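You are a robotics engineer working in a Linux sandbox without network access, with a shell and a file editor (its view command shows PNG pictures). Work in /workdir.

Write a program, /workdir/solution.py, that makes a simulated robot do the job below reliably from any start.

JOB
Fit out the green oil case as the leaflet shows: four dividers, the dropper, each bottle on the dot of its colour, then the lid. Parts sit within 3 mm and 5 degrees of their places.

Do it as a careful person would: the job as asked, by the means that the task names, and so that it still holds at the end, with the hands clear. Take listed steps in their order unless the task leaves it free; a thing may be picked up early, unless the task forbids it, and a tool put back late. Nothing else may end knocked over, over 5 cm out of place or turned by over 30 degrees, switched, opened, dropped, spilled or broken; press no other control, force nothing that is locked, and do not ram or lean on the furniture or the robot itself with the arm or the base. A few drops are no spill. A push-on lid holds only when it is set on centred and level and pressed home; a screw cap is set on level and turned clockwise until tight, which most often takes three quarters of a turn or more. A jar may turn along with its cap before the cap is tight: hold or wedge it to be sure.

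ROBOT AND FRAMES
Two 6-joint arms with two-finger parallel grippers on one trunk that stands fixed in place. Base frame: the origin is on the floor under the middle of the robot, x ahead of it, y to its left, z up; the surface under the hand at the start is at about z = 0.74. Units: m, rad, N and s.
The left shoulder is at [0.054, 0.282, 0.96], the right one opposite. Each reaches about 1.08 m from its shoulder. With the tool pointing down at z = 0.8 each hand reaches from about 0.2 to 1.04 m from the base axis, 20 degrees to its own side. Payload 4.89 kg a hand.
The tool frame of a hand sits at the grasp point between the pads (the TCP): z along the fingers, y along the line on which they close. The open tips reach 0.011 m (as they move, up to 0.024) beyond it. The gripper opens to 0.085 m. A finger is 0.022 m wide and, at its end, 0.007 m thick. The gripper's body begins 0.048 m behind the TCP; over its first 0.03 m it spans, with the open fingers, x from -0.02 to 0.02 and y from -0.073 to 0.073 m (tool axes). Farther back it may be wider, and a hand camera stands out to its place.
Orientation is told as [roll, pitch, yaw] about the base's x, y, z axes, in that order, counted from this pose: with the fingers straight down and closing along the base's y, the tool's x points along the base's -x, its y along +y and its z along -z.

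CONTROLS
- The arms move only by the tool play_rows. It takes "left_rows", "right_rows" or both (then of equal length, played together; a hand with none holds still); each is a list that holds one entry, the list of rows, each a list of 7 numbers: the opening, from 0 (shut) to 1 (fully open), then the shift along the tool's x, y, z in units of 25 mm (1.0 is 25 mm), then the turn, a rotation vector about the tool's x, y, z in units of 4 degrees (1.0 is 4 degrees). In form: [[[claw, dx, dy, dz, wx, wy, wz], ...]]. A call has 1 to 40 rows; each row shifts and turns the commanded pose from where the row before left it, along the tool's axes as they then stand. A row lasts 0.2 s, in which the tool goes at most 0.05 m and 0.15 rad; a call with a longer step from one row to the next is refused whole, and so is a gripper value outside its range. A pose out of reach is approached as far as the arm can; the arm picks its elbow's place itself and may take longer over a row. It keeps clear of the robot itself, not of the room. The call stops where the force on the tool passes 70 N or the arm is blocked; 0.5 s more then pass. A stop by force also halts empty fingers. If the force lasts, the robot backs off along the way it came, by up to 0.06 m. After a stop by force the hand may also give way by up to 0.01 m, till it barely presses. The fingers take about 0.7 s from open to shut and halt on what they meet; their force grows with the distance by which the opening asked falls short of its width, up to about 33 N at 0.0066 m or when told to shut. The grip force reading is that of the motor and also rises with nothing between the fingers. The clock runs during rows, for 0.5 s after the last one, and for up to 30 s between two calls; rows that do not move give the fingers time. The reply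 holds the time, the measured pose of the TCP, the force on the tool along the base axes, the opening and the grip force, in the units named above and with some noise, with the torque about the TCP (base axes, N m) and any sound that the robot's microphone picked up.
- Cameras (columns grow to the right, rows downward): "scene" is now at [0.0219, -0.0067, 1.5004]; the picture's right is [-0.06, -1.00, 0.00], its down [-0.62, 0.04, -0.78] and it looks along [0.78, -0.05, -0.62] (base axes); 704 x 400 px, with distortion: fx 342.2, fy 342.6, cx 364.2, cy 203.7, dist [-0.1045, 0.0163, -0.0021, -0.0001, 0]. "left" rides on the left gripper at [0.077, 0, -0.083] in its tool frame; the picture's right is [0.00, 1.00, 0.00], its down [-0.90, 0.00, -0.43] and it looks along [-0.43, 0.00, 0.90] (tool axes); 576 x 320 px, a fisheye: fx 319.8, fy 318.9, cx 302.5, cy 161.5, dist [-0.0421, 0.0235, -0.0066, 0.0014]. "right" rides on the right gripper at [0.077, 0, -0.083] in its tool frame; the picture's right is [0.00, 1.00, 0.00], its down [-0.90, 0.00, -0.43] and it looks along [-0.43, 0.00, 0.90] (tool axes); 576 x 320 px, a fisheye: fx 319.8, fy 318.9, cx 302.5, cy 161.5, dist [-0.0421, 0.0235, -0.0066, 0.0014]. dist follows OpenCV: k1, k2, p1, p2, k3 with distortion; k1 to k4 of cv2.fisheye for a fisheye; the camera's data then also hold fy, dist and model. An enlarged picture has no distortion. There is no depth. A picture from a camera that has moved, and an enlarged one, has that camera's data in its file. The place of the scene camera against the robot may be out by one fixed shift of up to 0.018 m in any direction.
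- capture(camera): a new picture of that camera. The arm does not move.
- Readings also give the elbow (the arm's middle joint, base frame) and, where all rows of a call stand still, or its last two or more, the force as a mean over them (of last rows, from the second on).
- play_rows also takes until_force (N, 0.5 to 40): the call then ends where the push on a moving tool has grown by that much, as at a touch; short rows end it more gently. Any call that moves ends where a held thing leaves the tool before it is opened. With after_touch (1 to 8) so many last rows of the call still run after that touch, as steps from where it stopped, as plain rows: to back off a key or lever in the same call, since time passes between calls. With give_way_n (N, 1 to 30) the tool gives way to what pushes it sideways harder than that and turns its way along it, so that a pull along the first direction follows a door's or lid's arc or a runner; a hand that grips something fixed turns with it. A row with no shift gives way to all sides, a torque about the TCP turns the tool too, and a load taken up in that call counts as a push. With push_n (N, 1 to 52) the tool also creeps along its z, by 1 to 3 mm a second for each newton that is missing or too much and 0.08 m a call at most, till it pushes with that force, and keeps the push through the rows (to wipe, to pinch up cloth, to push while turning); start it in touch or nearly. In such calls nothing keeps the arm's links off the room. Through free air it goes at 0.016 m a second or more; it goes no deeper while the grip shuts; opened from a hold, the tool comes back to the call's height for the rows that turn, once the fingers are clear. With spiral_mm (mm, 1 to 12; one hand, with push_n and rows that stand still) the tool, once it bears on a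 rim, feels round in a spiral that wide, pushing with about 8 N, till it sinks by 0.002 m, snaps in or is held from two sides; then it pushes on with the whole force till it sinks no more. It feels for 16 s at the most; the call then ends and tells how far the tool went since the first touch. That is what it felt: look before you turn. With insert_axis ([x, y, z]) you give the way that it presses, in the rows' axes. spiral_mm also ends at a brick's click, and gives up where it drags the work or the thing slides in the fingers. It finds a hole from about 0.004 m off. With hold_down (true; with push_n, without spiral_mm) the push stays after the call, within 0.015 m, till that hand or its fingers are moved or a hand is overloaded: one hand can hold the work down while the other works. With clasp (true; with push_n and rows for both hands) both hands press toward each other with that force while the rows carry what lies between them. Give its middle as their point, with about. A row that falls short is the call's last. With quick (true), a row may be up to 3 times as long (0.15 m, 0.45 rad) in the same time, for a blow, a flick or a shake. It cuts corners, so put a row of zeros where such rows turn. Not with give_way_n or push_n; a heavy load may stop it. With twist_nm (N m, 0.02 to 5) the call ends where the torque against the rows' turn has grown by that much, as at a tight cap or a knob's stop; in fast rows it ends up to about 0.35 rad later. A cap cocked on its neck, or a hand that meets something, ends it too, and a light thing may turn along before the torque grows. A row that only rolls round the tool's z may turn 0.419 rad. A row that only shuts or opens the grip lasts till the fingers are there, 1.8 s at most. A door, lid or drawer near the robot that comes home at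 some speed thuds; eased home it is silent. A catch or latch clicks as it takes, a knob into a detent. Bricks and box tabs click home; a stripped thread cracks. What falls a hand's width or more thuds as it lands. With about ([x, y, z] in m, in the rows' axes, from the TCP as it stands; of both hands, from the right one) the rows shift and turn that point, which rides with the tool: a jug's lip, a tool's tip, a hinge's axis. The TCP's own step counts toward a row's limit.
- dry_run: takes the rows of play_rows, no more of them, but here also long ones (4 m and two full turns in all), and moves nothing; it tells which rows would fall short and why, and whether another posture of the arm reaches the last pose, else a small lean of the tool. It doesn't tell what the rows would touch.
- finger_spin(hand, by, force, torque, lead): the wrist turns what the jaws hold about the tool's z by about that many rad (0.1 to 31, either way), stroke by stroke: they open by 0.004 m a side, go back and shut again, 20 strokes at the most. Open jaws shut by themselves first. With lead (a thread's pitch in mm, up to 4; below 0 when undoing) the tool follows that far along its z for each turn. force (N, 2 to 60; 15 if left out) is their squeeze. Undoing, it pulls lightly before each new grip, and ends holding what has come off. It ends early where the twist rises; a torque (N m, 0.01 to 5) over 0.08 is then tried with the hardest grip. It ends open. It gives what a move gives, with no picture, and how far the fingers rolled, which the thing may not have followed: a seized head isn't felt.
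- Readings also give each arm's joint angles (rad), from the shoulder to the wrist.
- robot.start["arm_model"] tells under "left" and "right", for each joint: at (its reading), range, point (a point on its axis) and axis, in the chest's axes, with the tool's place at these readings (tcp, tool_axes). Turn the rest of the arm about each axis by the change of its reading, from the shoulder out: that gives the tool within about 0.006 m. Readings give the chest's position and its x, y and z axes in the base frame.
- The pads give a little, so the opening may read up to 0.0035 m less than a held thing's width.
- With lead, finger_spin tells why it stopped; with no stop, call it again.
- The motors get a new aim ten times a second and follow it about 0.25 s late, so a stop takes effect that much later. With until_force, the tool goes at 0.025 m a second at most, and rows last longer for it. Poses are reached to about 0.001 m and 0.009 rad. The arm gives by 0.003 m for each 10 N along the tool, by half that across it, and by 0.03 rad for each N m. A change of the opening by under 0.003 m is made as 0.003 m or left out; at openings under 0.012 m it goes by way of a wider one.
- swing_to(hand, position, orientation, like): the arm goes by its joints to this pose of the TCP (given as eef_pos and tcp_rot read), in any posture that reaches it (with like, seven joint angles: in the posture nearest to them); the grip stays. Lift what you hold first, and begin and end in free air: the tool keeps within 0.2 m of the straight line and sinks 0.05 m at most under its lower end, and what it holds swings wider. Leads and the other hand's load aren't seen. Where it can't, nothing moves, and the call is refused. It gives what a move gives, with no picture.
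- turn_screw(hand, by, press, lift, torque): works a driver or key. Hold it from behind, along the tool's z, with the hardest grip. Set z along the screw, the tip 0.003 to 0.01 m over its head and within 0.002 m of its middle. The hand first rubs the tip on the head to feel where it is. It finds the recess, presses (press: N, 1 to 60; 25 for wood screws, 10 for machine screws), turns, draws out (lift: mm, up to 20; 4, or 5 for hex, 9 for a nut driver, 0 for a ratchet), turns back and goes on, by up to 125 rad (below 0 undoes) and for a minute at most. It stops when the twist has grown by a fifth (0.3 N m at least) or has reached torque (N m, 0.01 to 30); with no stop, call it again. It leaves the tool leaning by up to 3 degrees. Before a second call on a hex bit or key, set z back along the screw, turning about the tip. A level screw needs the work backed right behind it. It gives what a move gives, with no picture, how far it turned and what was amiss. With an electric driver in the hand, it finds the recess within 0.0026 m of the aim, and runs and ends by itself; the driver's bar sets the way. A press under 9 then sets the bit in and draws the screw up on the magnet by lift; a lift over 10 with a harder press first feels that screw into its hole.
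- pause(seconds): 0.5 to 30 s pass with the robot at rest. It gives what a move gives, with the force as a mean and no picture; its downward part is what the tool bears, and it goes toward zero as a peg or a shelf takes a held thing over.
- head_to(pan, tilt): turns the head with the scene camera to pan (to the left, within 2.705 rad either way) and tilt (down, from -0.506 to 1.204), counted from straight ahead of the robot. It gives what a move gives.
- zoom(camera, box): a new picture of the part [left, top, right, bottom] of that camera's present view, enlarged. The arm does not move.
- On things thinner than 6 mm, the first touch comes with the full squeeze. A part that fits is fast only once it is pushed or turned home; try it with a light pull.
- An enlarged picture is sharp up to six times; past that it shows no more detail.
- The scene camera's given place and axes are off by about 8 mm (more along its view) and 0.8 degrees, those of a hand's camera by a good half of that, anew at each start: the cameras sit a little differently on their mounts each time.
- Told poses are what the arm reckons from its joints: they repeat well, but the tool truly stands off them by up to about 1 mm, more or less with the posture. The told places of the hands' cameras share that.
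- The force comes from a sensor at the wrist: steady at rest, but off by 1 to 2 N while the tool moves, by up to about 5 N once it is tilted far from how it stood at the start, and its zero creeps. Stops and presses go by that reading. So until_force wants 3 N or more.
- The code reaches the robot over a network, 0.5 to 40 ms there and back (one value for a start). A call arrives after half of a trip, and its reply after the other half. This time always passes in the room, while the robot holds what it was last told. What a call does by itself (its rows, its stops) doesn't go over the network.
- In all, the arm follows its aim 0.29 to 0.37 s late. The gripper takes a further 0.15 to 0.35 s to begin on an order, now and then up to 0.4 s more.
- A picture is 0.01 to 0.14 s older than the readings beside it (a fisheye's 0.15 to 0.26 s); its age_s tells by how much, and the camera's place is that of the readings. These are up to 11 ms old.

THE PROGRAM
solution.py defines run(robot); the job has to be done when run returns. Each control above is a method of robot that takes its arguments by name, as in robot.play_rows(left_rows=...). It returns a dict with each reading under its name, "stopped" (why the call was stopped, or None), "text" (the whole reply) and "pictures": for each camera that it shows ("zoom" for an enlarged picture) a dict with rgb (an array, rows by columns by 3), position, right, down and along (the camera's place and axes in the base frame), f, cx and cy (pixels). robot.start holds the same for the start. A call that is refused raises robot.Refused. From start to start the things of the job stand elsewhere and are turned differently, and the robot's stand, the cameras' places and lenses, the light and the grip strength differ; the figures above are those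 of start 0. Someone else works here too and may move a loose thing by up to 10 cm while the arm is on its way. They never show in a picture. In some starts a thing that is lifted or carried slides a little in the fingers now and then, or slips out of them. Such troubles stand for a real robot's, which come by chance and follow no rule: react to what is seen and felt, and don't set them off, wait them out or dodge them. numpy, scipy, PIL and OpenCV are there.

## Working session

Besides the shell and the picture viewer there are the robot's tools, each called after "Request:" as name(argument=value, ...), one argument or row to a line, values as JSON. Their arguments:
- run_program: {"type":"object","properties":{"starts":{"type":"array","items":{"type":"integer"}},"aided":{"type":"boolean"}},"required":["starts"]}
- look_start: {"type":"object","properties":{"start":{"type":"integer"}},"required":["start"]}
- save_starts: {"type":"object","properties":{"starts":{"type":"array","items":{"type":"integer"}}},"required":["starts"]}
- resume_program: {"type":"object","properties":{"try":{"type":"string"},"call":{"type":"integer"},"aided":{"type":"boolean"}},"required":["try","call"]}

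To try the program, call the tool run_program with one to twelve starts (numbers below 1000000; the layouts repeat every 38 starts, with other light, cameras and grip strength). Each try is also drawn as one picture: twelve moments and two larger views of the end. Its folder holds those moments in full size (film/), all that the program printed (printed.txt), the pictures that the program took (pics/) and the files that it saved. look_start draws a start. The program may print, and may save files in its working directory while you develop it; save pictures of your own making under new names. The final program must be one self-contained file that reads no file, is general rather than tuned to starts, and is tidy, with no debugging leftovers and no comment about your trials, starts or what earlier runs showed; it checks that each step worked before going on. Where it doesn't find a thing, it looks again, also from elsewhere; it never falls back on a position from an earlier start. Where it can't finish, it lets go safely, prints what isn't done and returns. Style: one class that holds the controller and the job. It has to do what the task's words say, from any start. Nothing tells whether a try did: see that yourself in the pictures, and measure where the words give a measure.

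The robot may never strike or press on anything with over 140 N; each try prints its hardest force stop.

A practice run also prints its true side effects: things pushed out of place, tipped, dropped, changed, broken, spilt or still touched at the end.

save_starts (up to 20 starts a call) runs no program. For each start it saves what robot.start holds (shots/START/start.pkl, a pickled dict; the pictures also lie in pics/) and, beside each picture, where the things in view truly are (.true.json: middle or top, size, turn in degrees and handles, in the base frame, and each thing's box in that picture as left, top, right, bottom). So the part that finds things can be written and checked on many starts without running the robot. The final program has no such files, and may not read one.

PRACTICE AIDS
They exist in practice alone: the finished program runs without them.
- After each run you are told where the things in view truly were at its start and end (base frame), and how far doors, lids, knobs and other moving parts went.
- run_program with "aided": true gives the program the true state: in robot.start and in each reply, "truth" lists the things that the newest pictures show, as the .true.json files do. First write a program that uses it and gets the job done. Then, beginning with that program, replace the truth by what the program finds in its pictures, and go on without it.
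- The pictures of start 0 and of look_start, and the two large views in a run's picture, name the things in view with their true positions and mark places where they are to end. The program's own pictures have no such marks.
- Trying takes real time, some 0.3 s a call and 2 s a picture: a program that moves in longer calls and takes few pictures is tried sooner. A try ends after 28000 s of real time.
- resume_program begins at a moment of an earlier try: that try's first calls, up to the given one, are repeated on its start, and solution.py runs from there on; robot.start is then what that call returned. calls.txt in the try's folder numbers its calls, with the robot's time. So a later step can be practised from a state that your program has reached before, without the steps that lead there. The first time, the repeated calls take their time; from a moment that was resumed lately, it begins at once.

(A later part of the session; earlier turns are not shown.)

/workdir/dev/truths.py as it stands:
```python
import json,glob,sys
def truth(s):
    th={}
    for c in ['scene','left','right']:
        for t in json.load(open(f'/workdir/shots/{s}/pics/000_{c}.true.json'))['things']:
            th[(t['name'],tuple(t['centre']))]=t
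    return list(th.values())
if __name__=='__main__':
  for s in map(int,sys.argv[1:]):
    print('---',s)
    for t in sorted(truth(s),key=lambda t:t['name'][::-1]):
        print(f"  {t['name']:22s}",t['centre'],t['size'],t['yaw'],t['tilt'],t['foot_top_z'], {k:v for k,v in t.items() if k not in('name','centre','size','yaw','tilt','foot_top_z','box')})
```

View /workdir/view/sc0.png

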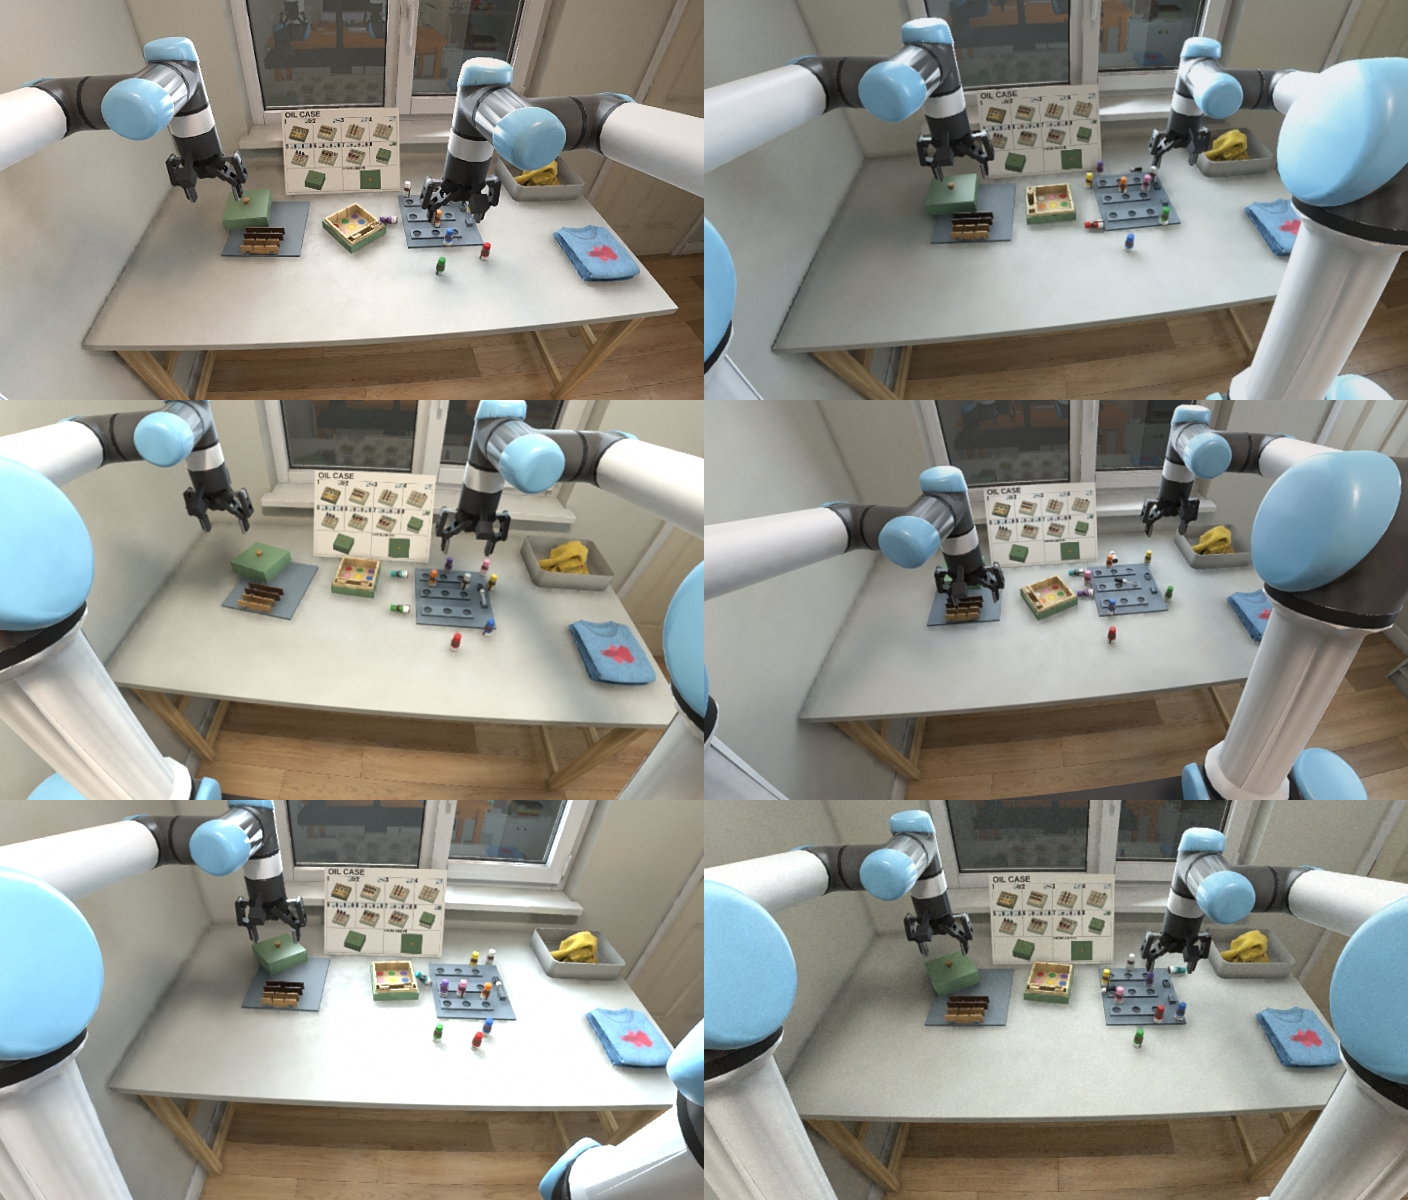

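```bash
cd /workdir; cat > dev/stats.py <<'E'
from truths import truth
import numpy as np
for s in range(38):
    T=truth(s)
    g=lambda n:[t for t in T if n in t['name']]
    c=[t for t in T if t['name']=='oil case'][0]
    l=g('lid'); d=g('dropper'); b=g('bottle'); dv=g('divider')
    print(s,'case',c['centre'],c['yaw'],'| lid',[(x['centre'],x['yaw'],x['tilt']) for x in l],'| div',len(dv),np.round(np.mean([x['centre'] for x in dv],0),3),dv[0]['yaw'],'| drop',[(x['centre'],x['yaw'],x['tilt']) for x in d], len(b))
    print('      ',[(x['name'][:4],x['centre'],x['yaw'],x['tilt']) for x in b if x['tilt']>0])
E
cd dev; python3 stats.py
cat > ../solution.py <<'E'
import numpy as np
from PIL import Image
def run(robot):
    r=robot.zoom(camera='scene',box=[275,100,410,200])
    print(r['text'])
    print({k:v for k,v in r['pictures']['zoom'].items() if k!='rgb'}, r['pictures']['zoom']['rgb'].shape)
    r=robot.zoom(camera='scene',box=[280,105,345,150])
    r=robot.zoom(camera='scene',box=[338,105,403,150])
    r=robot.zoom(camera='scene',box=[280,138,345,198])
    r=robot.zoom(camera='scene',box=[338,138,403,198])
    r=robot.zoom(camera='scene',box=[310,195,400,260])
    r=robot.zoom(camera='scene',box=[210,180,320,265])
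    r=robot.zoom(camera='left',box=[230,170,400,320])
    print({k:v for k,v in r['pictures']['zoom'].items() if k!='rgb'}, r['pictures']['zoom']['rgb'].shape)
    print(robot.start.keys())
    print(robot.start.get('truth'))
    print(dir(robot))
E
```

```text
0 case [0.833, -0.025, 0.764] -144.0 | lid [([0.927, 0.328, 0.78], -176.0, 0)] | div 4 [0.782 0.258 0.763] -93.0 | drop [([0.974, -0.424, 0.756], 79.0, 9)] 9
       [('lave', [0.863, -0.139, 0.753], -6.0, 90), ('gera', [1.05, -0.337, 0.752], 86.0, 90)]
1 case [0.814, -0.043, 0.764] 91.0 | lid [([0.886, 0.269, 0.78], 90.0, 0)] | div 4 [0.74  0.198 0.763] -94.0 | drop [([0.961, -0.35, 0.748], 6.0, 99)] 9
       [('clov', [0.708, -0.171, 0.752], 180.0, 90)]
2 case [0.868, 0.096, 0.764] 174.0 | lid [([0.905, 0.44, 0.779], -111.0, 4)] | div 4 [0.734 0.39  0.763] -99.0 | drop [([0.815, -0.315, 0.762], -90.0, 0)] 9
       [('tea ', [0.9, -0.046, 0.752], -1.0, 90), ('pepp', [0.737, -0.05, 0.752], 179.0, 90)]
3 case [0.785, -0.039, 0.764] 114.0 | lid [([0.934, 0.274, 0.78], -93.0, 0)] | div 4 [0.752 0.247 0.763] -90.0 | drop [([0.822, -0.325, 0.764], -23.0, 9)] 9
       [('lave', [0.793, -0.17, 0.752], 0.0, 90), ('tea ', [0.91, -0.154, 0.752], -179.0, 90), ('fran', [0.992, -0.315, 0.753], -90.0, 90)]
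4 case [0.885, -0.074, 0.764] -175.0 | lid [([1.002, 0.323, 0.78], -142.0, 4)] | div 4 [0.799 0.272 0.763] -91.0 | drop [([0.865, -0.415, 0.762], -90.0, 0)] 9
       [('tea ', [0.887, -0.167, 0.767], 46.0, 50)]
5 case [0.863, 0.016, 0.764] 171.0 | lid [([0.905, 0.342, 0.78], -151.0, 4)] | div 4 [0.74  0.263 0.763] -91.0 | drop [([0.818, -0.148, 0.757], 178.0, 22)] 9
       [('tea ', [0.926, -0.42, 0.752], 179.0, 90), ('mand', [0.996, -0.331, 0.752], -89.0, 90)]
6 case [0.802, -0.113, 0.764] 146.0 | lid [([0.884, 0.234, 0.78], 178.0, 0)] | div 4 [0.733 0.246 0.763] -95.0 | drop [([0.732, -0.473, 0.756], -32.0, 63)] 9
       [('lave', [0.99, -0.361, 0.753], -93.0, 90), ('euca', [0.632, -0.432, 0.752], 88.0, 90), ('tea ', [0.856, -0.212, 0.752], 147.0, 90)]
7 case [0.863, 0.058, 0.764] -166.0 | lid [([0.884, 0.308, 0.78], -92.0, 0)] | div 4 [0.748 0.312 0.763] -92.0 | drop [([0.912, -0.358, 0.757], -161.0, 4)] 9
       [('mand', [0.764, -0.439, 0.752], 180.0, 90), ('clov', [0.715, -0.435, 0.753], -4.0, 90), ('fran', [0.976, -0.237, 0.752], -100.0, 90)]
8 case [0.827, 0.064, 0.764] 152.0 | lid [([0.945, 0.403, 0.78], 12.0, 0)] | div 4 [0.796 0.363 0.763] -87.0 | drop [([0.935, -0.232, 0.764], 9.0, 9)] 9
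       [('lave', [1.045, -0.286, 0.752], 87.0, 90), ('tea ', [1.043, -0.226, 0.752], 87.0, 90), ('mand', [0.828, -0.063, 0.753], -165.0, 90)]
9 case [0.828, 0.044, 0.764] -82.0 | lid [([0.917, 0.386, 0.779], -135.0, 5)] | div 4 [0.74  0.304 0.763] -94.0 | drop [([0.754, -0.399, 0.756], 18.0, 0)] 9
       [('lave', [0.982, -0.348, 0.752], 89.0, 90), ('pepp', [0.635, -0.238, 0.752], 91.0, 90)]
10 case [0.847, -0.043, 0.764] 153.0 | lid [([0.902, 0.313, 0.779], 100.0, 4)] | div 4 [0.741 0.222 0.763] -83.0 | drop [([0.986, -0.415, 0.748], 47.0, 63)] 9
       [('lave', [0.829, -0.167, 0.753], 20.0, 90), ('mand', [0.761, -0.483, 0.752], 178.0, 90), ('fran', [0.977, -0.226, 0.768], 115.0, 46)]
11 case [0.872, 0.13, 0.764] -52.0 | lid [([0.944, 0.439, 0.78], 169.0, 0)] | div 4 [0.794 0.407 0.763] -90.0 | drop [([1.108, -0.233, 0.748], -149.0, 163)] 9
       [('lave', [1.046, -0.178, 0.752], 87.0, 90), ('lemo', [0.88, -0.001, 0.752], 175.0, 90), ('mand', [0.795, -0.007, 0.752], -1.0, 90), ('clov', [0.695, -0.29, 0.752], -93.0, 90)]
12 case [0.856, -0.094, 0.764] -71.0 | lid [([0.932, 0.236, 0.779], -92.0, 4)] | div 4 [0.744 0.153 0.763] -89.0 | drop [([0.823, -0.407, 0.764], -176.0, 9)] 9
       [('lave', [0.995, -0.473, 0.752], -92.0, 90), ('tea ', [0.977, -0.286, 0.768], 117.0, 45), ('lemo', [0.991, -0.359, 0.753], -87.0, 90), ('gera', [0.902, -0.204, 0.752], 180.0, 90), ('fran', [0.998, -0.427, 0.752], -90.0, 90)]
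13 case [0.847, -0.013, 0.764] -10.0 | lid [([0.872, 0.264, 0.78], -100.0, 0)] | div 4 [0.737 0.289 0.763] -100.0 | drop [([0.758, -0.33, 0.756], 160.0, 9)] 9
       [('euca', [0.7, -0.103, 0.753], 178.0, 90), ('pepp', [0.636, -0.194, 0.752], -92.0, 90), ('lemo', [1.002, -0.216, 0.752], -94.0, 90), ('clov', [0.655, -0.27, 0.752], -89.0, 90)]
14 case [0.783, 0.121, 0.764] -134.0 | lid [([0.934, 0.449, 0.779], -18.0, 4)] | div 4 [0.736 0.39  0.763] -96.0 | drop [([0.748, -0.373, 0.748], 76.0, 52)] 9
       [('euca', [0.646, -0.065, 0.752], 90.0, 90), ('lemo', [0.914, -0.34, 0.752], -6.0, 90)]
15 case [0.727, -0.057, 0.764] 48.0 | lid [([0.906, 0.288, 0.779], 115.0, 4)] | div 4 [0.732 0.217 0.763] -90.0 | drop [([0.773, -0.29, 0.756], 178.0, 0)] 9
       [('lave', [0.921, -0.147, 0.752], -179.0, 90), ('tea ', [0.971, -0.256, 0.768], -98.0, 46), ('fran', [0.991, -0.343, 0.752], 93.0, 90)]
16 case [0.786, 0.072, 0.764] 91.0 | lid [([0.881, 0.435, 0.779], 174.0, 4)] | div 4 [0.736 0.342 0.763] -93.0 | drop [([0.896, -0.341, 0.751], 158.0, 7)] 9
       [('fran', [0.756, -0.06, 0.752], -179.0, 90)]
17 case [0.837, 0.075, 0.764] -136.0 | lid [([0.917, 0.391, 0.78], -173.0, 0)] | div 4 [0.737 0.378 0.763] -98.0 | drop [([0.801, -0.356, 0.751], -7.0, 14)] 9
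       [('tea ', [0.895, -0.048, 0.752], 2.0, 90), ('mand', [0.992, -0.218, 0.753], 92.0, 90)]
18 case [0.81, 0.007, 0.764] -90.0 | lid [([0.88, 0.353, 0.78], -74.0, 0)] | div 4 [0.738 0.285 0.763] -89.0 | drop [([0.864, -0.186, 0.756], -8.0, 9)] 9
       [('euca', [0.734, -0.108, 0.752], -4.0, 90), ('pepp', [0.726, -0.436, 0.752], -3.0, 90), ('gera', [0.993, -0.261, 0.752], 87.0, 90)]
19 case [0.787, 0.012, 0.764] 142.0 | lid [([0.87, 0.371, 0.78], -91.0, 0)] | div 4 [0.737 0.28  0.763] -87.0 | drop [([0.817, -0.364, 0.762], -91.0, 0)] 9
       [('lave', [0.913, -0.107, 0.752], 176.0, 90), ('tea ', [0.997, -0.341, 0.752], -93.0, 90), ('mand', [0.997, -0.259, 0.752], 92.0, 90), ('gera', [0.755, -0.1, 0.752], 1.0, 90)]
20 case [0.794, -0.003, 0.764] 132.0 | lid [([0.957, 0.381, 0.779], -130.0, 4)] | div 4 [0.742 0.32  0.763] -88.0 | drop [([0.882, -0.26, 0.764], -167.0, 9)] 9
       [('tea ', [0.972, -0.201, 0.765], -21.0, 59), ('lemo', [0.935, -0.441, 0.752], 176.0, 90), ('mand', [0.995, -0.315, 0.752], 88.0, 90), ('fran', [0.781, -0.435, 0.752], -178.0, 90)]
21 case [0.834, -0.001, 0.764] 89.0 | lid [([0.874, 0.268, 0.78], -99.0, 0)] | div 4 [0.738 0.289 0.763] -99.0 | drop [([0.787, -0.086, 0.748], -102.0, 81)] 9
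       [('lave', [0.978, -0.337, 0.752], 92.0, 90), ('euca', [0.649, -0.24, 0.753], 91.0, 90), ('lemo', [0.988, -0.384, 0.752], -88.0, 90), ('gera', [0.915, -0.096, 0.753], 172.0, 90)]
22 case [0.822, -0.027, 0.764] 145.0 | lid [([0.908, 0.355, 0.779], 70.0, 4)] | div 4 [0.741 0.255 0.763] -80.0 | drop [([0.762, -0.429, 0.756], -129.0, 3)] 9
       [('pepp', [0.7, -0.156, 0.753], -180.0, 90), ('clov', [0.642, -0.281, 0.752], 92.0, 90), ('gera', [0.916, -0.15, 0.752], 176.0, 90), ('fran', [0.982, -0.295, 0.753], -102.0, 90)]
23 case [0.867, 0.082, 0.764] 63.0 | lid [([0.931, 0.369, 0.78], -89.0, 0)] | div 4 [0.794 0.367 0.763] -89.0 | drop [([0.91, -0.133, 0.761], 88.0, 4)] 9
       [('lemo', [0.987, -0.384, 0.752], -180.0, 90), ('gera', [1.04, -0.187, 0.753], -91.0, 90)]
24 case [0.863, 0.068, 0.764] 112.0 | lid [([0.94, 0.387, 0.78], 65.0, 0)] | div 4 [0.786 0.347 0.763] -95.0 | drop [([0.878, -0.463, 0.748], 117.0, 37)] 9
       [('pepp', [0.686, -0.151, 0.752], 94.0, 90), ('lemo', [1.035, -0.291, 0.752], 89.0, 90), ('mand', [1.019, -0.162, 0.768], 83.0, 49)]
25 case [0.819, 0.0, 0.764] -127.0 | lid [([0.919, 0.359, 0.779], 50.0, 4)] | div 4 [0.74  0.271 0.763] -92.0 | drop [([0.859, -0.165, 0.757], 32.0, 27)] 9
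       []
26 case [0.792, 0.075, 0.764] 96.0 | lid [([0.933, 0.418, 0.78], -71.0, 6)] | div 4 [0.739 0.399 0.763] -100.0 | drop [([0.918, -0.402, 0.748], 141.0, 155)] 9
       [('lave', [0.764, -0.054, 0.753], -179.0, 90), ('euca', [0.708, -0.39, 0.752], -180.0, 90), ('tea ', [0.989, -0.221, 0.752], -88.0, 90), ('lemo', [0.988, -0.325, 0.753], 91.0, 90), ('mand', [0.885, -0.008, 0.753], 148.0, 90)]
27 case [0.812, 0.08, 0.764] 21.0 | lid [([0.895, 0.486, 0.78], 177.0, 4)] | div 4 [0.733 0.421 0.763] -89.0 | drop [([0.9, -0.275, 0.756], 1.0, 9)] 9
       [('euca', [0.731, -0.027, 0.752], 1.0, 90), ('lemo', [0.972, -0.066, 0.766], -133.0, 55), ('mand', [0.896, -0.02, 0.752], -5.0, 90)]
28 case [0.816, -0.026, 0.764] 38.0 | lid [([0.961, 0.32, 0.779], 56.0, 4)] | div 4 [0.736 0.277 0.763] -94.0 | drop [([0.837, -0.496, 0.748], -51.0, 27)] 9
       [('pepp', [0.642, -0.221, 0.752], -88.0, 90), ('gera', [0.951, -0.487, 0.752], -171.0, 90), ('fran', [0.888, -0.493, 0.752], -178.0, 90)]
29 case [0.749, -0.093, 0.764] 159.0 | lid [([0.959, 0.243, 0.779], 57.0, 4)] | div 4 [0.744 0.194 0.763] -92.0 | drop [([0.743, -0.485, 0.756], -103.0, 9)] 9
       [('gera', [0.899, -0.217, 0.753], 1.0, 90), ('fran', [0.989, -0.488, 0.752], 89.0, 90)]
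30 case [0.864, -0.084, 0.764] 59.0 | lid [([0.894, 0.277, 0.78], 52.0, 0)] | div 4 [0.736 0.224 0.763] -88.0 | drop [([0.883, -0.388, 0.764], -7.0, 9)] 9
       [('lave', [0.801, -0.537, 0.753], 176.0, 90), ('tea ', [0.994, -0.418, 0.752], 89.0, 90), ('lemo', [0.99, -0.481, 0.752], -89.0, 90), ('mand', [0.779, -0.193, 0.753], 176.0, 90), ('fran', [0.992, -0.374, 0.753], -86.0, 90)]
31 case [0.825, -0.067, 0.764] 69.0 | lid [([0.953, 0.229, 0.78], 179.0, 0)] | div 4 [0.746 0.182 0.763] -88.0 | drop [([0.952, -0.449, 0.756], 122.0, 45)] 9
       [('mand', [0.973, -0.262, 0.767], 132.0, 52)]
32 case [0.786, -0.052, 0.764] -37.0 | lid [([0.895, 0.282, 0.78], -86.0, 0)] | div 4 [0.737 0.228 0.763] -97.0 | drop [([0.751, -0.503, 0.748], -102.0, 27)] 9
       [('mand', [0.987, -0.421, 0.753], -94.0, 90), ('gera', [0.894, -0.218, 0.752], -1.0, 90), ('fran', [0.808, -0.203, 0.752], -175.0, 90)]
33 case [0.815, 0.041, 0.764] 14.0 | lid [([0.945, 0.35, 0.779], -25.0, 4)] | div 4 [0.745 0.294 0.763] -93.0 | drop [([0.772, -0.414, 0.748], -68.0, 154)] 9
       [('mand', [0.999, -0.331, 0.752], 91.0, 90)]
34 case [0.842, -0.046, 0.764] 37.0 | lid [([0.995, 0.344, 0.779], 70.0, 3)] | div 4 [0.798 0.256 0.763] -86.0 | drop [([0.886, -0.397, 0.756], 154.0, 63)] 9
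       [('tea ', [1.022, -0.237, 0.766], -131.0, 54), ('lemo', [1.04, -0.375, 0.753], -90.0, 90)]
35 case [0.838, 0.006, 0.764] 45.0 | lid [([0.95, 0.381, 0.778], -176.0, 3)] | div 4 [0.737 0.314 0.763] -89.0 | drop [([0.959, -0.164, 0.748], 15.0, 117)] 9
       [('clov', [0.64, -0.403, 0.753], -28.0, 90), ('gera', [0.986, -0.282, 0.752], 92.0, 90), ('fran', [0.796, -0.107, 0.752], 1.0, 90)]
36 case [0.883, 0.024, 0.764] 179.0 | lid [([1.01, 0.3, 0.779], -69.0, 5)] | div 4 [0.797 0.263 0.763] -94.0 | drop [([0.94, -0.325, 0.764], 23.0, 9)] 9
       [('lave', [0.942, -0.482, 0.753], 178.0, 90), ('lemo', [0.81, -0.162, 0.752], -177.0, 90), ('mand', [0.886, -0.156, 0.752], -178.0, 90), ('fran', [1.038, -0.418, 0.752], 89.0, 90)]
37 case [0.784, 0.075, 0.764] -170.0 | lid [([0.919, 0.393, 0.78], 10.0, 0)] | div 4 [0.741 0.363 0.763] -92.0 | drop [([0.802, -0.337, 0.756], -173.0, 153)] 9
       [('pepp', [0.632, -0.142, 0.752], -90.0, 90), ('lemo', [0.978, -0.133, 0.769], -14.0, 45), ('mand', [0.927, -0.385, 0.752], 2.0, 90), ('clov', [0.763, -0.39, 0.753], -5.0, 90)]
```

Request:
run_program(
  starts=[0],
  aided=true,
)

```text
start 0: the program ran to its end; ended at 0 s after 8 calls; force stops 0; side effects: none; picture: runs/003_start0/film.png
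truly, at the start (base frame, m): oil case middle [0.833, -0.025, 0.764], turned -144.0 degrees; pale divider middle [0.769, 0.259, 0.763], turned -93.0 degrees; dark divider middle [0.823, 0.256, 0.763], turned -93.0 degrees; pale divider middle [0.742, 0.26, 0.763], turned -93.0 degrees; dark divider middle [0.796, 0.257, 0.763], turned -93.0 degrees; glass dropper middle [0.974, -0.424, 0.756], turned 79.0 degrees; lavender bottle middle [0.863, -0.139, 0.753], turned -6.0 degrees; eucalyptus bottle middle [0.746, -0.309, 0.777], turned -171.0 degrees; tea tree bottle middle [0.949, -0.38, 0.777], turned -113.0 degrees; peppermint bottle middle [0.641, -0.26, 0.77], turned 43.0 degrees; lemon bottle middle [0.888, -0.426, 0.777], turned -40.0 degrees; mandarin bottle middle [0.833, -0.294, 0.777], turned 139.0 degrees; clove bottle middle [0.686, -0.406, 0.77], turned 13.0 degrees; geranium bottle middle [1.05, -0.337, 0.752], turned 86.0 degrees; frankincense bottle middle [0.995, -0.222, 0.777], turned 122.0 degrees; oil case lid middle [0.927, 0.328, 0.78], turned -176.0 degrees
truly, at the end (base frame, m): oil case middle [0.833, -0.025, 0.764], turned -144.0 degrees; pale divider middle [0.769, 0.259, 0.763], turned -93.0 degrees; dark divider middle [0.823, 0.256, 0.763], turned -93.0 degrees; pale divider middle [0.742, 0.26, 0.763], turned -93.0 degrees; dark divider middle [0.796, 0.257, 0.763], turned -93.0 degrees; glass dropper middle [0.974, -0.424, 0.756], turned 79.0 degrees; lavender bottle middle [0.863, -0.139, 0.753], turned -6.0 degrees; eucalyptus bottle middle [0.746, -0.309, 0.777], turned -171.0 degrees; tea tree bottle middle [0.949, -0.38, 0.777], turned -113.0 degrees; peppermint bottle middle [0.641, -0.26, 0.77], turned 43.0 degrees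; lemon bottle middle [0.888, -0.426, 0.777], turned -40.0 degrees; mandarin bottle middle [0.833, -0.294, 0.777], turned 139.0 degrees; clove bottle middle [0.686, -0.406, 0.77], turned 13.0 degrees; geranium bottle middle [1.05, -0.337, 0.752], turned 86.0 degrees; frankincense bottle middle [0.995, -0.222, 0.777], turned 122.0 degrees; oil case lid middle [0.927, 0.328, 0.78], turned -176.0 degrees
k divider', 'centre': [0.823, 0.256, 0.763], 'size': [0.122, 0.003, 0.03], 'yaw': -93.0, 'tilt': 0, 'foot_top_z': [0.748, 0.778]}, {'name': 'pale divider', 'centre': [0.742, 0.26, 0.763], 'size': [0.11, 0.003, 0.03], 'yaw': -93.0, 'tilt': 0, 'foot_top_z': [0.748, 0.778]}, {'name': 'dark divider', 'centre': [0.796, 0.257, 0.763], 'size': [0.122, 0.003, 0.03], 'yaw': -93.0, 'tilt': 0, 'foot_top_z': [0.748, 0.778]}, {'name': 'glass dropper', 'centre': [0.974, -0.424, 0.756], 'size': [0.016, 0.092, 0.016], 'yaw': 79.0, 'tilt': 9, 'foot_top_z': [0.747, 0.765]}, {'name': 'lavender bottle', 'centre': [0.863, -0.139, 0.753], 'size': [0.025, 0.025, 0.059], 'yaw': -6.0, 'tilt': 90, 'foot_top_z': [0.738, 0.767]}, {'name': 'eucalyptus bottle', 'centre': [0.746, -0.309, 0.777], 'size': [0.025, 0.025, 0.059], 'yaw': -171.0, 'tilt': 0, 'foot_top_z': [0.748, 0.807]}, {'name': 'tea tree bottle', 'centre': [0.949, -0.38, 0.777], 'size': [0.025, 0.025, 0.059], 'yaw': -113.0, 'tilt': 0, 'foot_top_z': [0.748, 0.807]}, {'name': 'peppermint bottle', 'centre': [0.641, -0.26, 0.77], 'size': [0.025, 0.025, 0.059], 'yaw': 43.0, 'tilt': 0, 'foot_top_z': [0.74, 0.799]}, {'name': 'lemon bottle', 'centre': [0.888, -0.426, 0.777], 'size': [0.025, 0.025, 0.059], 'yaw': -40.0, 'tilt': 0, 'foot_top_z': [0.748, 0.807]}, {'name': 'mandarin bottle', 'centre': [0.833, -0.294, 0.777], 'size': [0.025, 0.025, 0.059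], 'yaw': 139.0, 'tilt': 0, 'foot_top_z': [0.748, 0.807]}, {'name': 'clove bottle', 'centre': [0.686, -0.406, 0.77], 'size': [0.025, 0.025, 0.059], 'yaw': 13.0, 'tilt': 0, 'foot_top_z': [0.74, 0.799]}, {'name': 'geranium bottle', 'centre': [1.05, -0.337, 0.752], 'size': [0.025, 0.025, 0.059], 'yaw': 86.0, 'tilt': 90, 'foot_top_z': [0.735, 0.77]}, {'name': 'frankincense bottle', 'centre': [0.995, -0.222, 0.777], 'size': [0.025, 0.025, 0.059], 'yaw': 122.0, 'tilt': 0, 'foot_top_z': [0.748, 0.807]}, {'name': 'oil case lid', 'centre': [0.927, 0.328, 0.78], 'size': [0.153, 0.141, 0.065], 'yaw': -176.0, 'tilt': 0, 'foot_top_z': [0.748, 0.813]}]
['Refused', '__class__', '__delattr__', '__dict__', '__dir__', '__doc__', '__eq__', '__firstlineno__', '__format__', '__ge__', '__getattr__', '__getattribute__', '__getstate__', '__gt__', '__hash__', '__init__', '__init_subclass__', '__le__', '__lt__', '__module__', '__ne__', '__new__', '__reduce__', '__reduce_ex__', '__repr__', '__setattr__', '__sizeof__', '__static_attributes__', '__str__', '__subclasshook__', '__weakref__', '_answer', '_n', 'start']
```

```bash
cd /workdir; ls -R runs/003_start0; cat runs/003_start0/calls.txt; head -c 2500 runs/003_start0/printed.txt; cat runs/003_start0/pics/001*.json
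```

```text
runs/003_start0:
calls.txt
film
film.png
pics
printed.txt
solution.py

runs/003_start0/film:
00_0s.png
01_0s.png
02_0s.png
03_0s.png
04_0s.png
05_0s.png
06_0s.png
07_0s.png
08_0s.png
09_0s.png
10_0s.png
11_0s.png

runs/003_start0/pics:
000_left.json
000_left.png
000_right.json
000_right.png
000_scene.json
000_scene.png
001_zoom.json
001_zoom.png
002_zoom.json
002_zoom.png
003_zoom.json
003_zoom.png
004_zoom.json
004_zoom.png
005_zoom.json
005_zoom.png
006_zoom.json
006_zoom.png
007_zoom.json
007_zoom.png
008_zoom.json
008_zoom.png
1 0.1 s zoom
2 0.1 s zoom
3 0.2 s zoom
4 0.2 s zoom
5 0.3 s zoom
6 0.3 s zoom
7 0.4 s zoom
8 0.4 s zoom
3.91 times; it has an f, cx and cy of its own
{'position': array([ 0.0219, -0.0067,  1.5004]), 'right': array([-0.0621, -0.9981,  0.    ]), 'down': array([-0.6237,  0.0388, -0.7807]), 'along': array([ 0.7792, -0.0485, -0.6249]), 'f': 1339.3, 'cx': 438.8, 'cy': 411.3, 'age_s': 0.114} (397, 704, 3)
{'position': array([0.5084, 0.2643, 1.1665]), 'right': array([0.0015, 1.    , 0.0012]), 'down': array([ 0.9032, -0.0019,  0.4293]), 'along': array([ 4.293e-01,  4.000e-04, -9.032e-01]), 'f': 950.8, 'cx': 242.8, 'cy': 3.6, 'age_s': 0.203} (576, 576, 3)
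dict_keys(['stopped', 'text', 't', 'left_eef_pos', 'left_tcp_rot', 'left_force', 'left_wrist_torque', 'left_width', 'left_grasp_force', 'left_joint angles', 'left_elbow', 'right_eef_pos', 'right_tcp_rot', 'right_force', 'right_wrist_torque', 'right_width', 'right_grasp_force', 'right_joint angles', 'right_elbow', 'chest position', 'chest axes', 'head pan, tilt', 'truth', 'pictures', 'arm_model'])
[{'name': 'oil case', 'centre': [0.833, -0.025, 0.764], 'size': [0.153, 0.141, 0.048], 'yaw': -144.0, 'tilt': 0, 'foot_top_z': [0.74, 0.788]}, {'name': 'pale divider', 'centre': [0.769, 0.259, 0.763], 'size': [0.11, 0.003, 0.03], 'yaw': -93.0, 'tilt': 0, 'foot_top_z': [0.748, 0.778]}, {'name': 'dark divider', 'centre': [0.823, 0.256, 0.763], 'size': [0.122, 0.003, 0.03], 'yaw': -93.0, 'tilt': 0, 'foot_top_z': [0.748, 0.778]}, {'name': 'pale divider', 'centre': [0.742, 0.26, 0.763], 'size': [0.11, 0.003, 0.03], 'yaw': -93.0, 'tilt': 0, 'foot_top_z': [0.748, 0.778]}, {'name': 'dark divider', 'centre': [0.796, 0.257, 0.763], 'size': [0.122, 0.003, 0.03], 'yaw': -93.0, 'tilt': 0, 'foot_top_z': [0.748, 0.778]}, {'name': 'glass dropper', 'centre': [0.974, -0.424, 0.756], 'size': [0.016, 0.092, 0.016], 'yaw': 79.0, 'tilt': 9, 'foot_top_z': [0.747, 0.765]}, {'name': 'lavender bottle', 'centre': [0.863, -0.139, 0.753], 'size': [0.025, 0.025, 0.059], 'yaw': -6.0, 'tilt': 90, 'foot_top_z': [0.738, 0.767]}, {'name': 'eucalyptus bottle', 'centre': [0.746, -0.309, 0.777], 'size': [0.025, 0.025, 0.059], 'yaw': -171.0, 'tilt': 0, 'foot_top_z': [0.748, 0.807]}, {'name': 'tea tree bottle', 'centre': [0.949, -0.38, 0.777], 'size': [0.025, 0.025, 0.059], 'yaw': -113.0, 'tilt': 0, 'foot_top_z': [0.748, 0.807]}, {'name': 'peppermint bottle', 'centre': [0.641, -0.26, 0.77], 'size': [0.025, 0.025, 0.059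], 'yaw': 43.0, 'tilt': 0, 'foot_top_z': [0.74, 0.799]}, {'name': 'lemon bottle', 'centre': [0.888, -0.426, 0.777], 'size': [0.025, 0.025, 0.059], '{"position": [0.0219, -0.0067, 1.5004], "right": [-0.0621, -0.9981, 0.0], "down": [-0.6237, 0.0388, -0.7807], "along": [0.7792, -0.0485, -0.6249], "f": 1339.3, "cx": 438.8, "cy": 411.3, "age_s": 0.114}
```

```bash
cd /workdir; python3 -c "
from PIL import Image
ims=[Image.open(f'runs/003_start0/pics/00{i}_zoom.png') for i in range(2,8)]
print([i.size for i in ims])
W=Image.new('RGB',(1408,1150))
for i,im in enumerate(ims[:4]): W.paste(im,((i%2)*704,(i//2)*490))
W.save('view/a.png')
W=Image.new('RGB',(1408,600))
for i,im in enumerate(ims[4:]): W.paste(im,((i%2)*704,(i//2)*490))
W.save('view/b.png')
"
```

```text
[(704, 397), (704, 397), (704, 397), (704, 397), (704, 397), (704, 397)]
```

View /workdir/view/a.png

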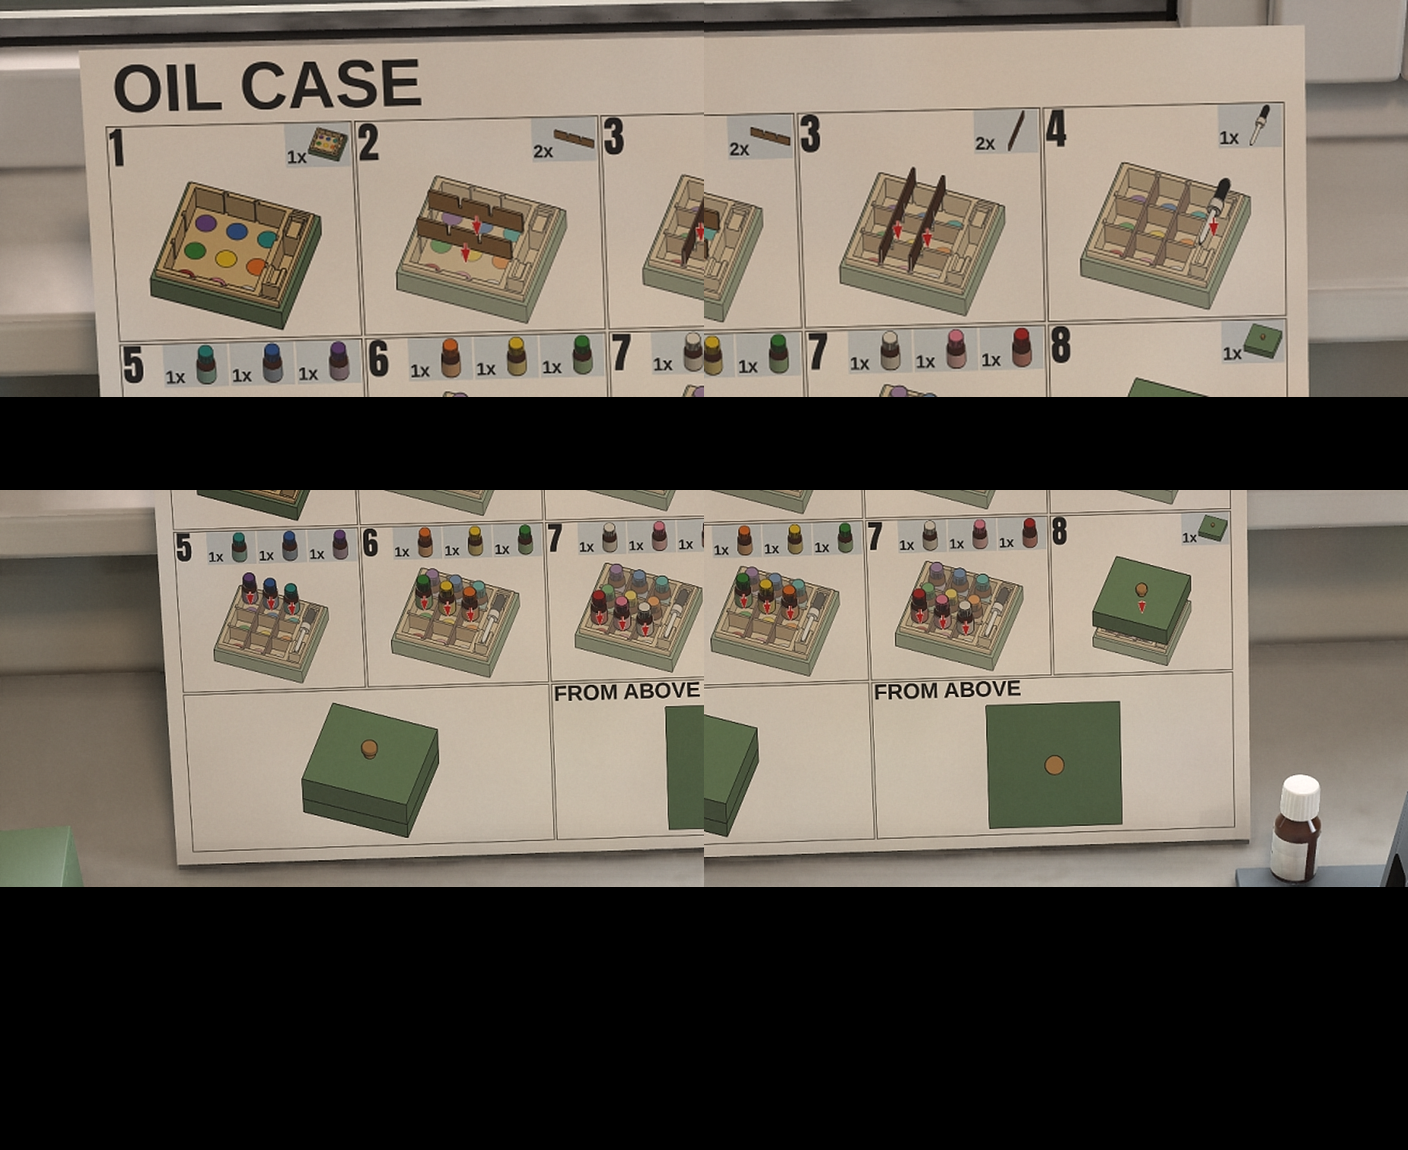

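View /workdir/view/b.png

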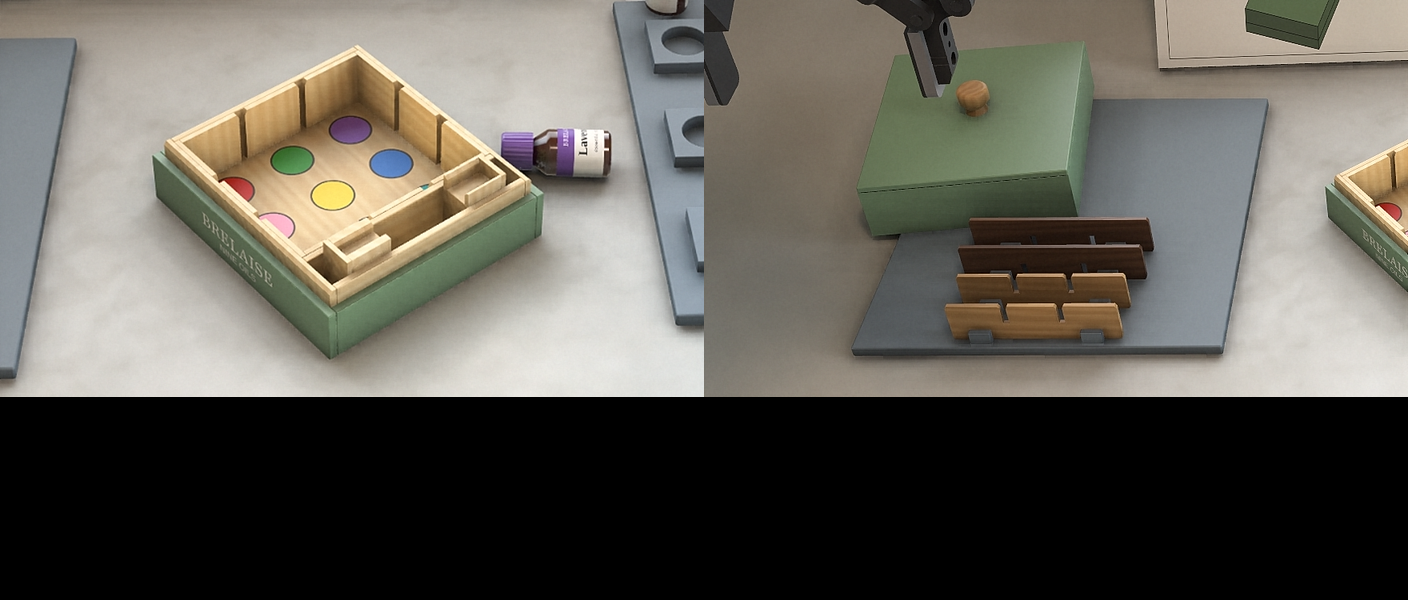

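View /workdir/runs/003_start0/film.png

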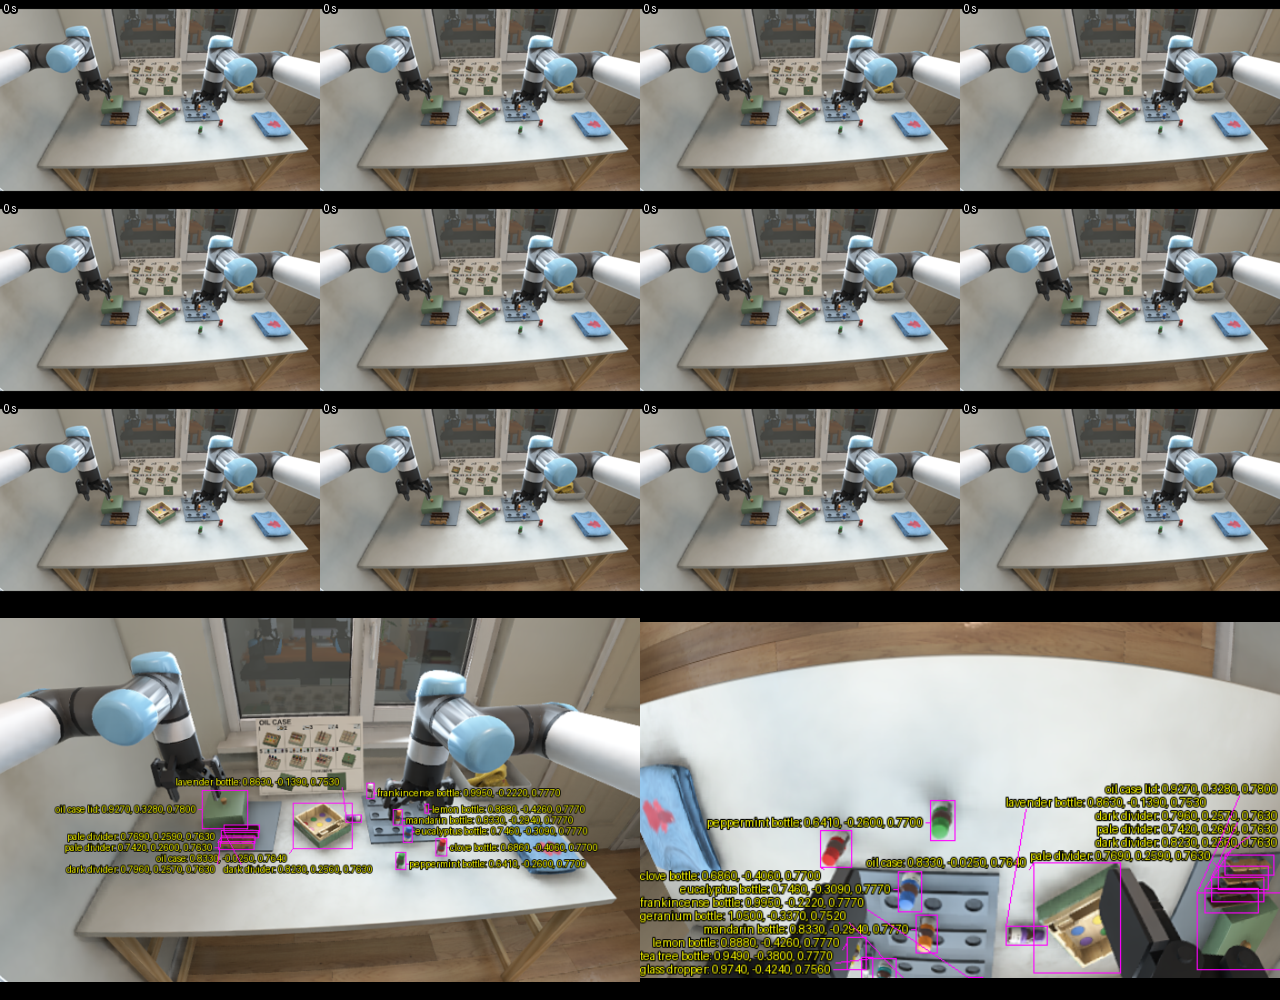

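```bash
cd /workdir; cat > solution.py <<'E'
import numpy as np, time, pickle, os
from scipy.spatial.transform import Rotation as Rot
R0=np.diag([-1.,1,-1])
def rpy(r): return Rot.from_euler('xyz',r).as_matrix()@R0
class X:
    def __init__(s,robot):
        s.r=robot; s.st=robot.start; s.open={'left':1.,'right':1.}; s.log=[]
    def pose(s,h): return np.array(s.st[h+'_eef_pos']),rpy(s.st[h+'_tcp_rot'])
    def go(s,h,p,R,op=None,**kw):
        if op is not None: s.open[h]=op
        p0,Ra=s.pose(h); p=np.array(p,float)
        w=Rot.from_matrix(Ra.T@R).as_rotvec()
        n=int(max(1,np.ceil(np.linalg.norm(p-p0)/0.04),np.ceil(np.linalg.norm(w)/0.14)))
        rows=[]
        for k in range(n):
            Rk=Ra@Rot.from_rotvec(w*k/n).as_matrix()
            rows.append([s.open[h],*(Rk.T@(p-p0)/n/0.025),*(w/n/np.radians(4))])
        rows=[[float(x) for x in r] for r in rows]
        t=time.time()
        s.st=s.r.play_rows(**{h+'_rows':[rows]},**kw)
        q,Rq=s.pose(h)
        print('go',h,n,'real %.2f'%(time.time()-t),'t',s.st['t'],'err',np.round((q-p)*1000,2),np.round(Rot.from_matrix(Rq@R.T).as_rotvec(),4),s.st['stopped'],list(s.st.get('pictures',{})))
    def pic(s,cam,box=None):
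        t=time.time()
        r=s.r.capture(camera=cam) if box is None else s.r.zoom(camera=cam,box=box)
        p=list(r['pictures'].values())[0]
        print('pic',cam,box,'real %.2f'%(time.time()-t),p['rgb'].shape,p['f'],p['cx'],p['cy'],[k for k in r if k!='truth'][:5])
        return p
def run(robot):
    x=X(robot)
    print(os.getcwd(), os.listdir('.'))
    x.go('left',[0.70,0.26,0.93],rpy([0,0,0]))
    print(x.st['text'])
    x.pic('left')
    x.pic('left',[150,0,450,320])
    x.go('left',[0.80,0.25,0.93],rpy([0,0,0]))
    x.pic('left',[150,0,450,320])
    x.go('left',[0.78,0.25,0.93],rpy([0,0,-1.57]))
    x.pic('left',[150,0,450,320])
    x.go('left',[0.6,0.35,1.0],rpy([0,0,0]))
    c=np.array([0.833,-0.025,0.9])
    x.go('right',[0.8,-0.05,1.0],rpy([0,0,0]))
    x.pic('right')
    for yaw in (-144+180,-144+90,-144+270,-144):
        R=rpy([0,0,np.radians(yaw)])@Rot.from_rotvec([0,0.0,0]).as_matrix()
        x.go('right',c+R@np.array([0.02,0,0]),R)
        x.pic('right')
        x.pic('right',[150,0,450,320])
E
```

```text
(no output)
```

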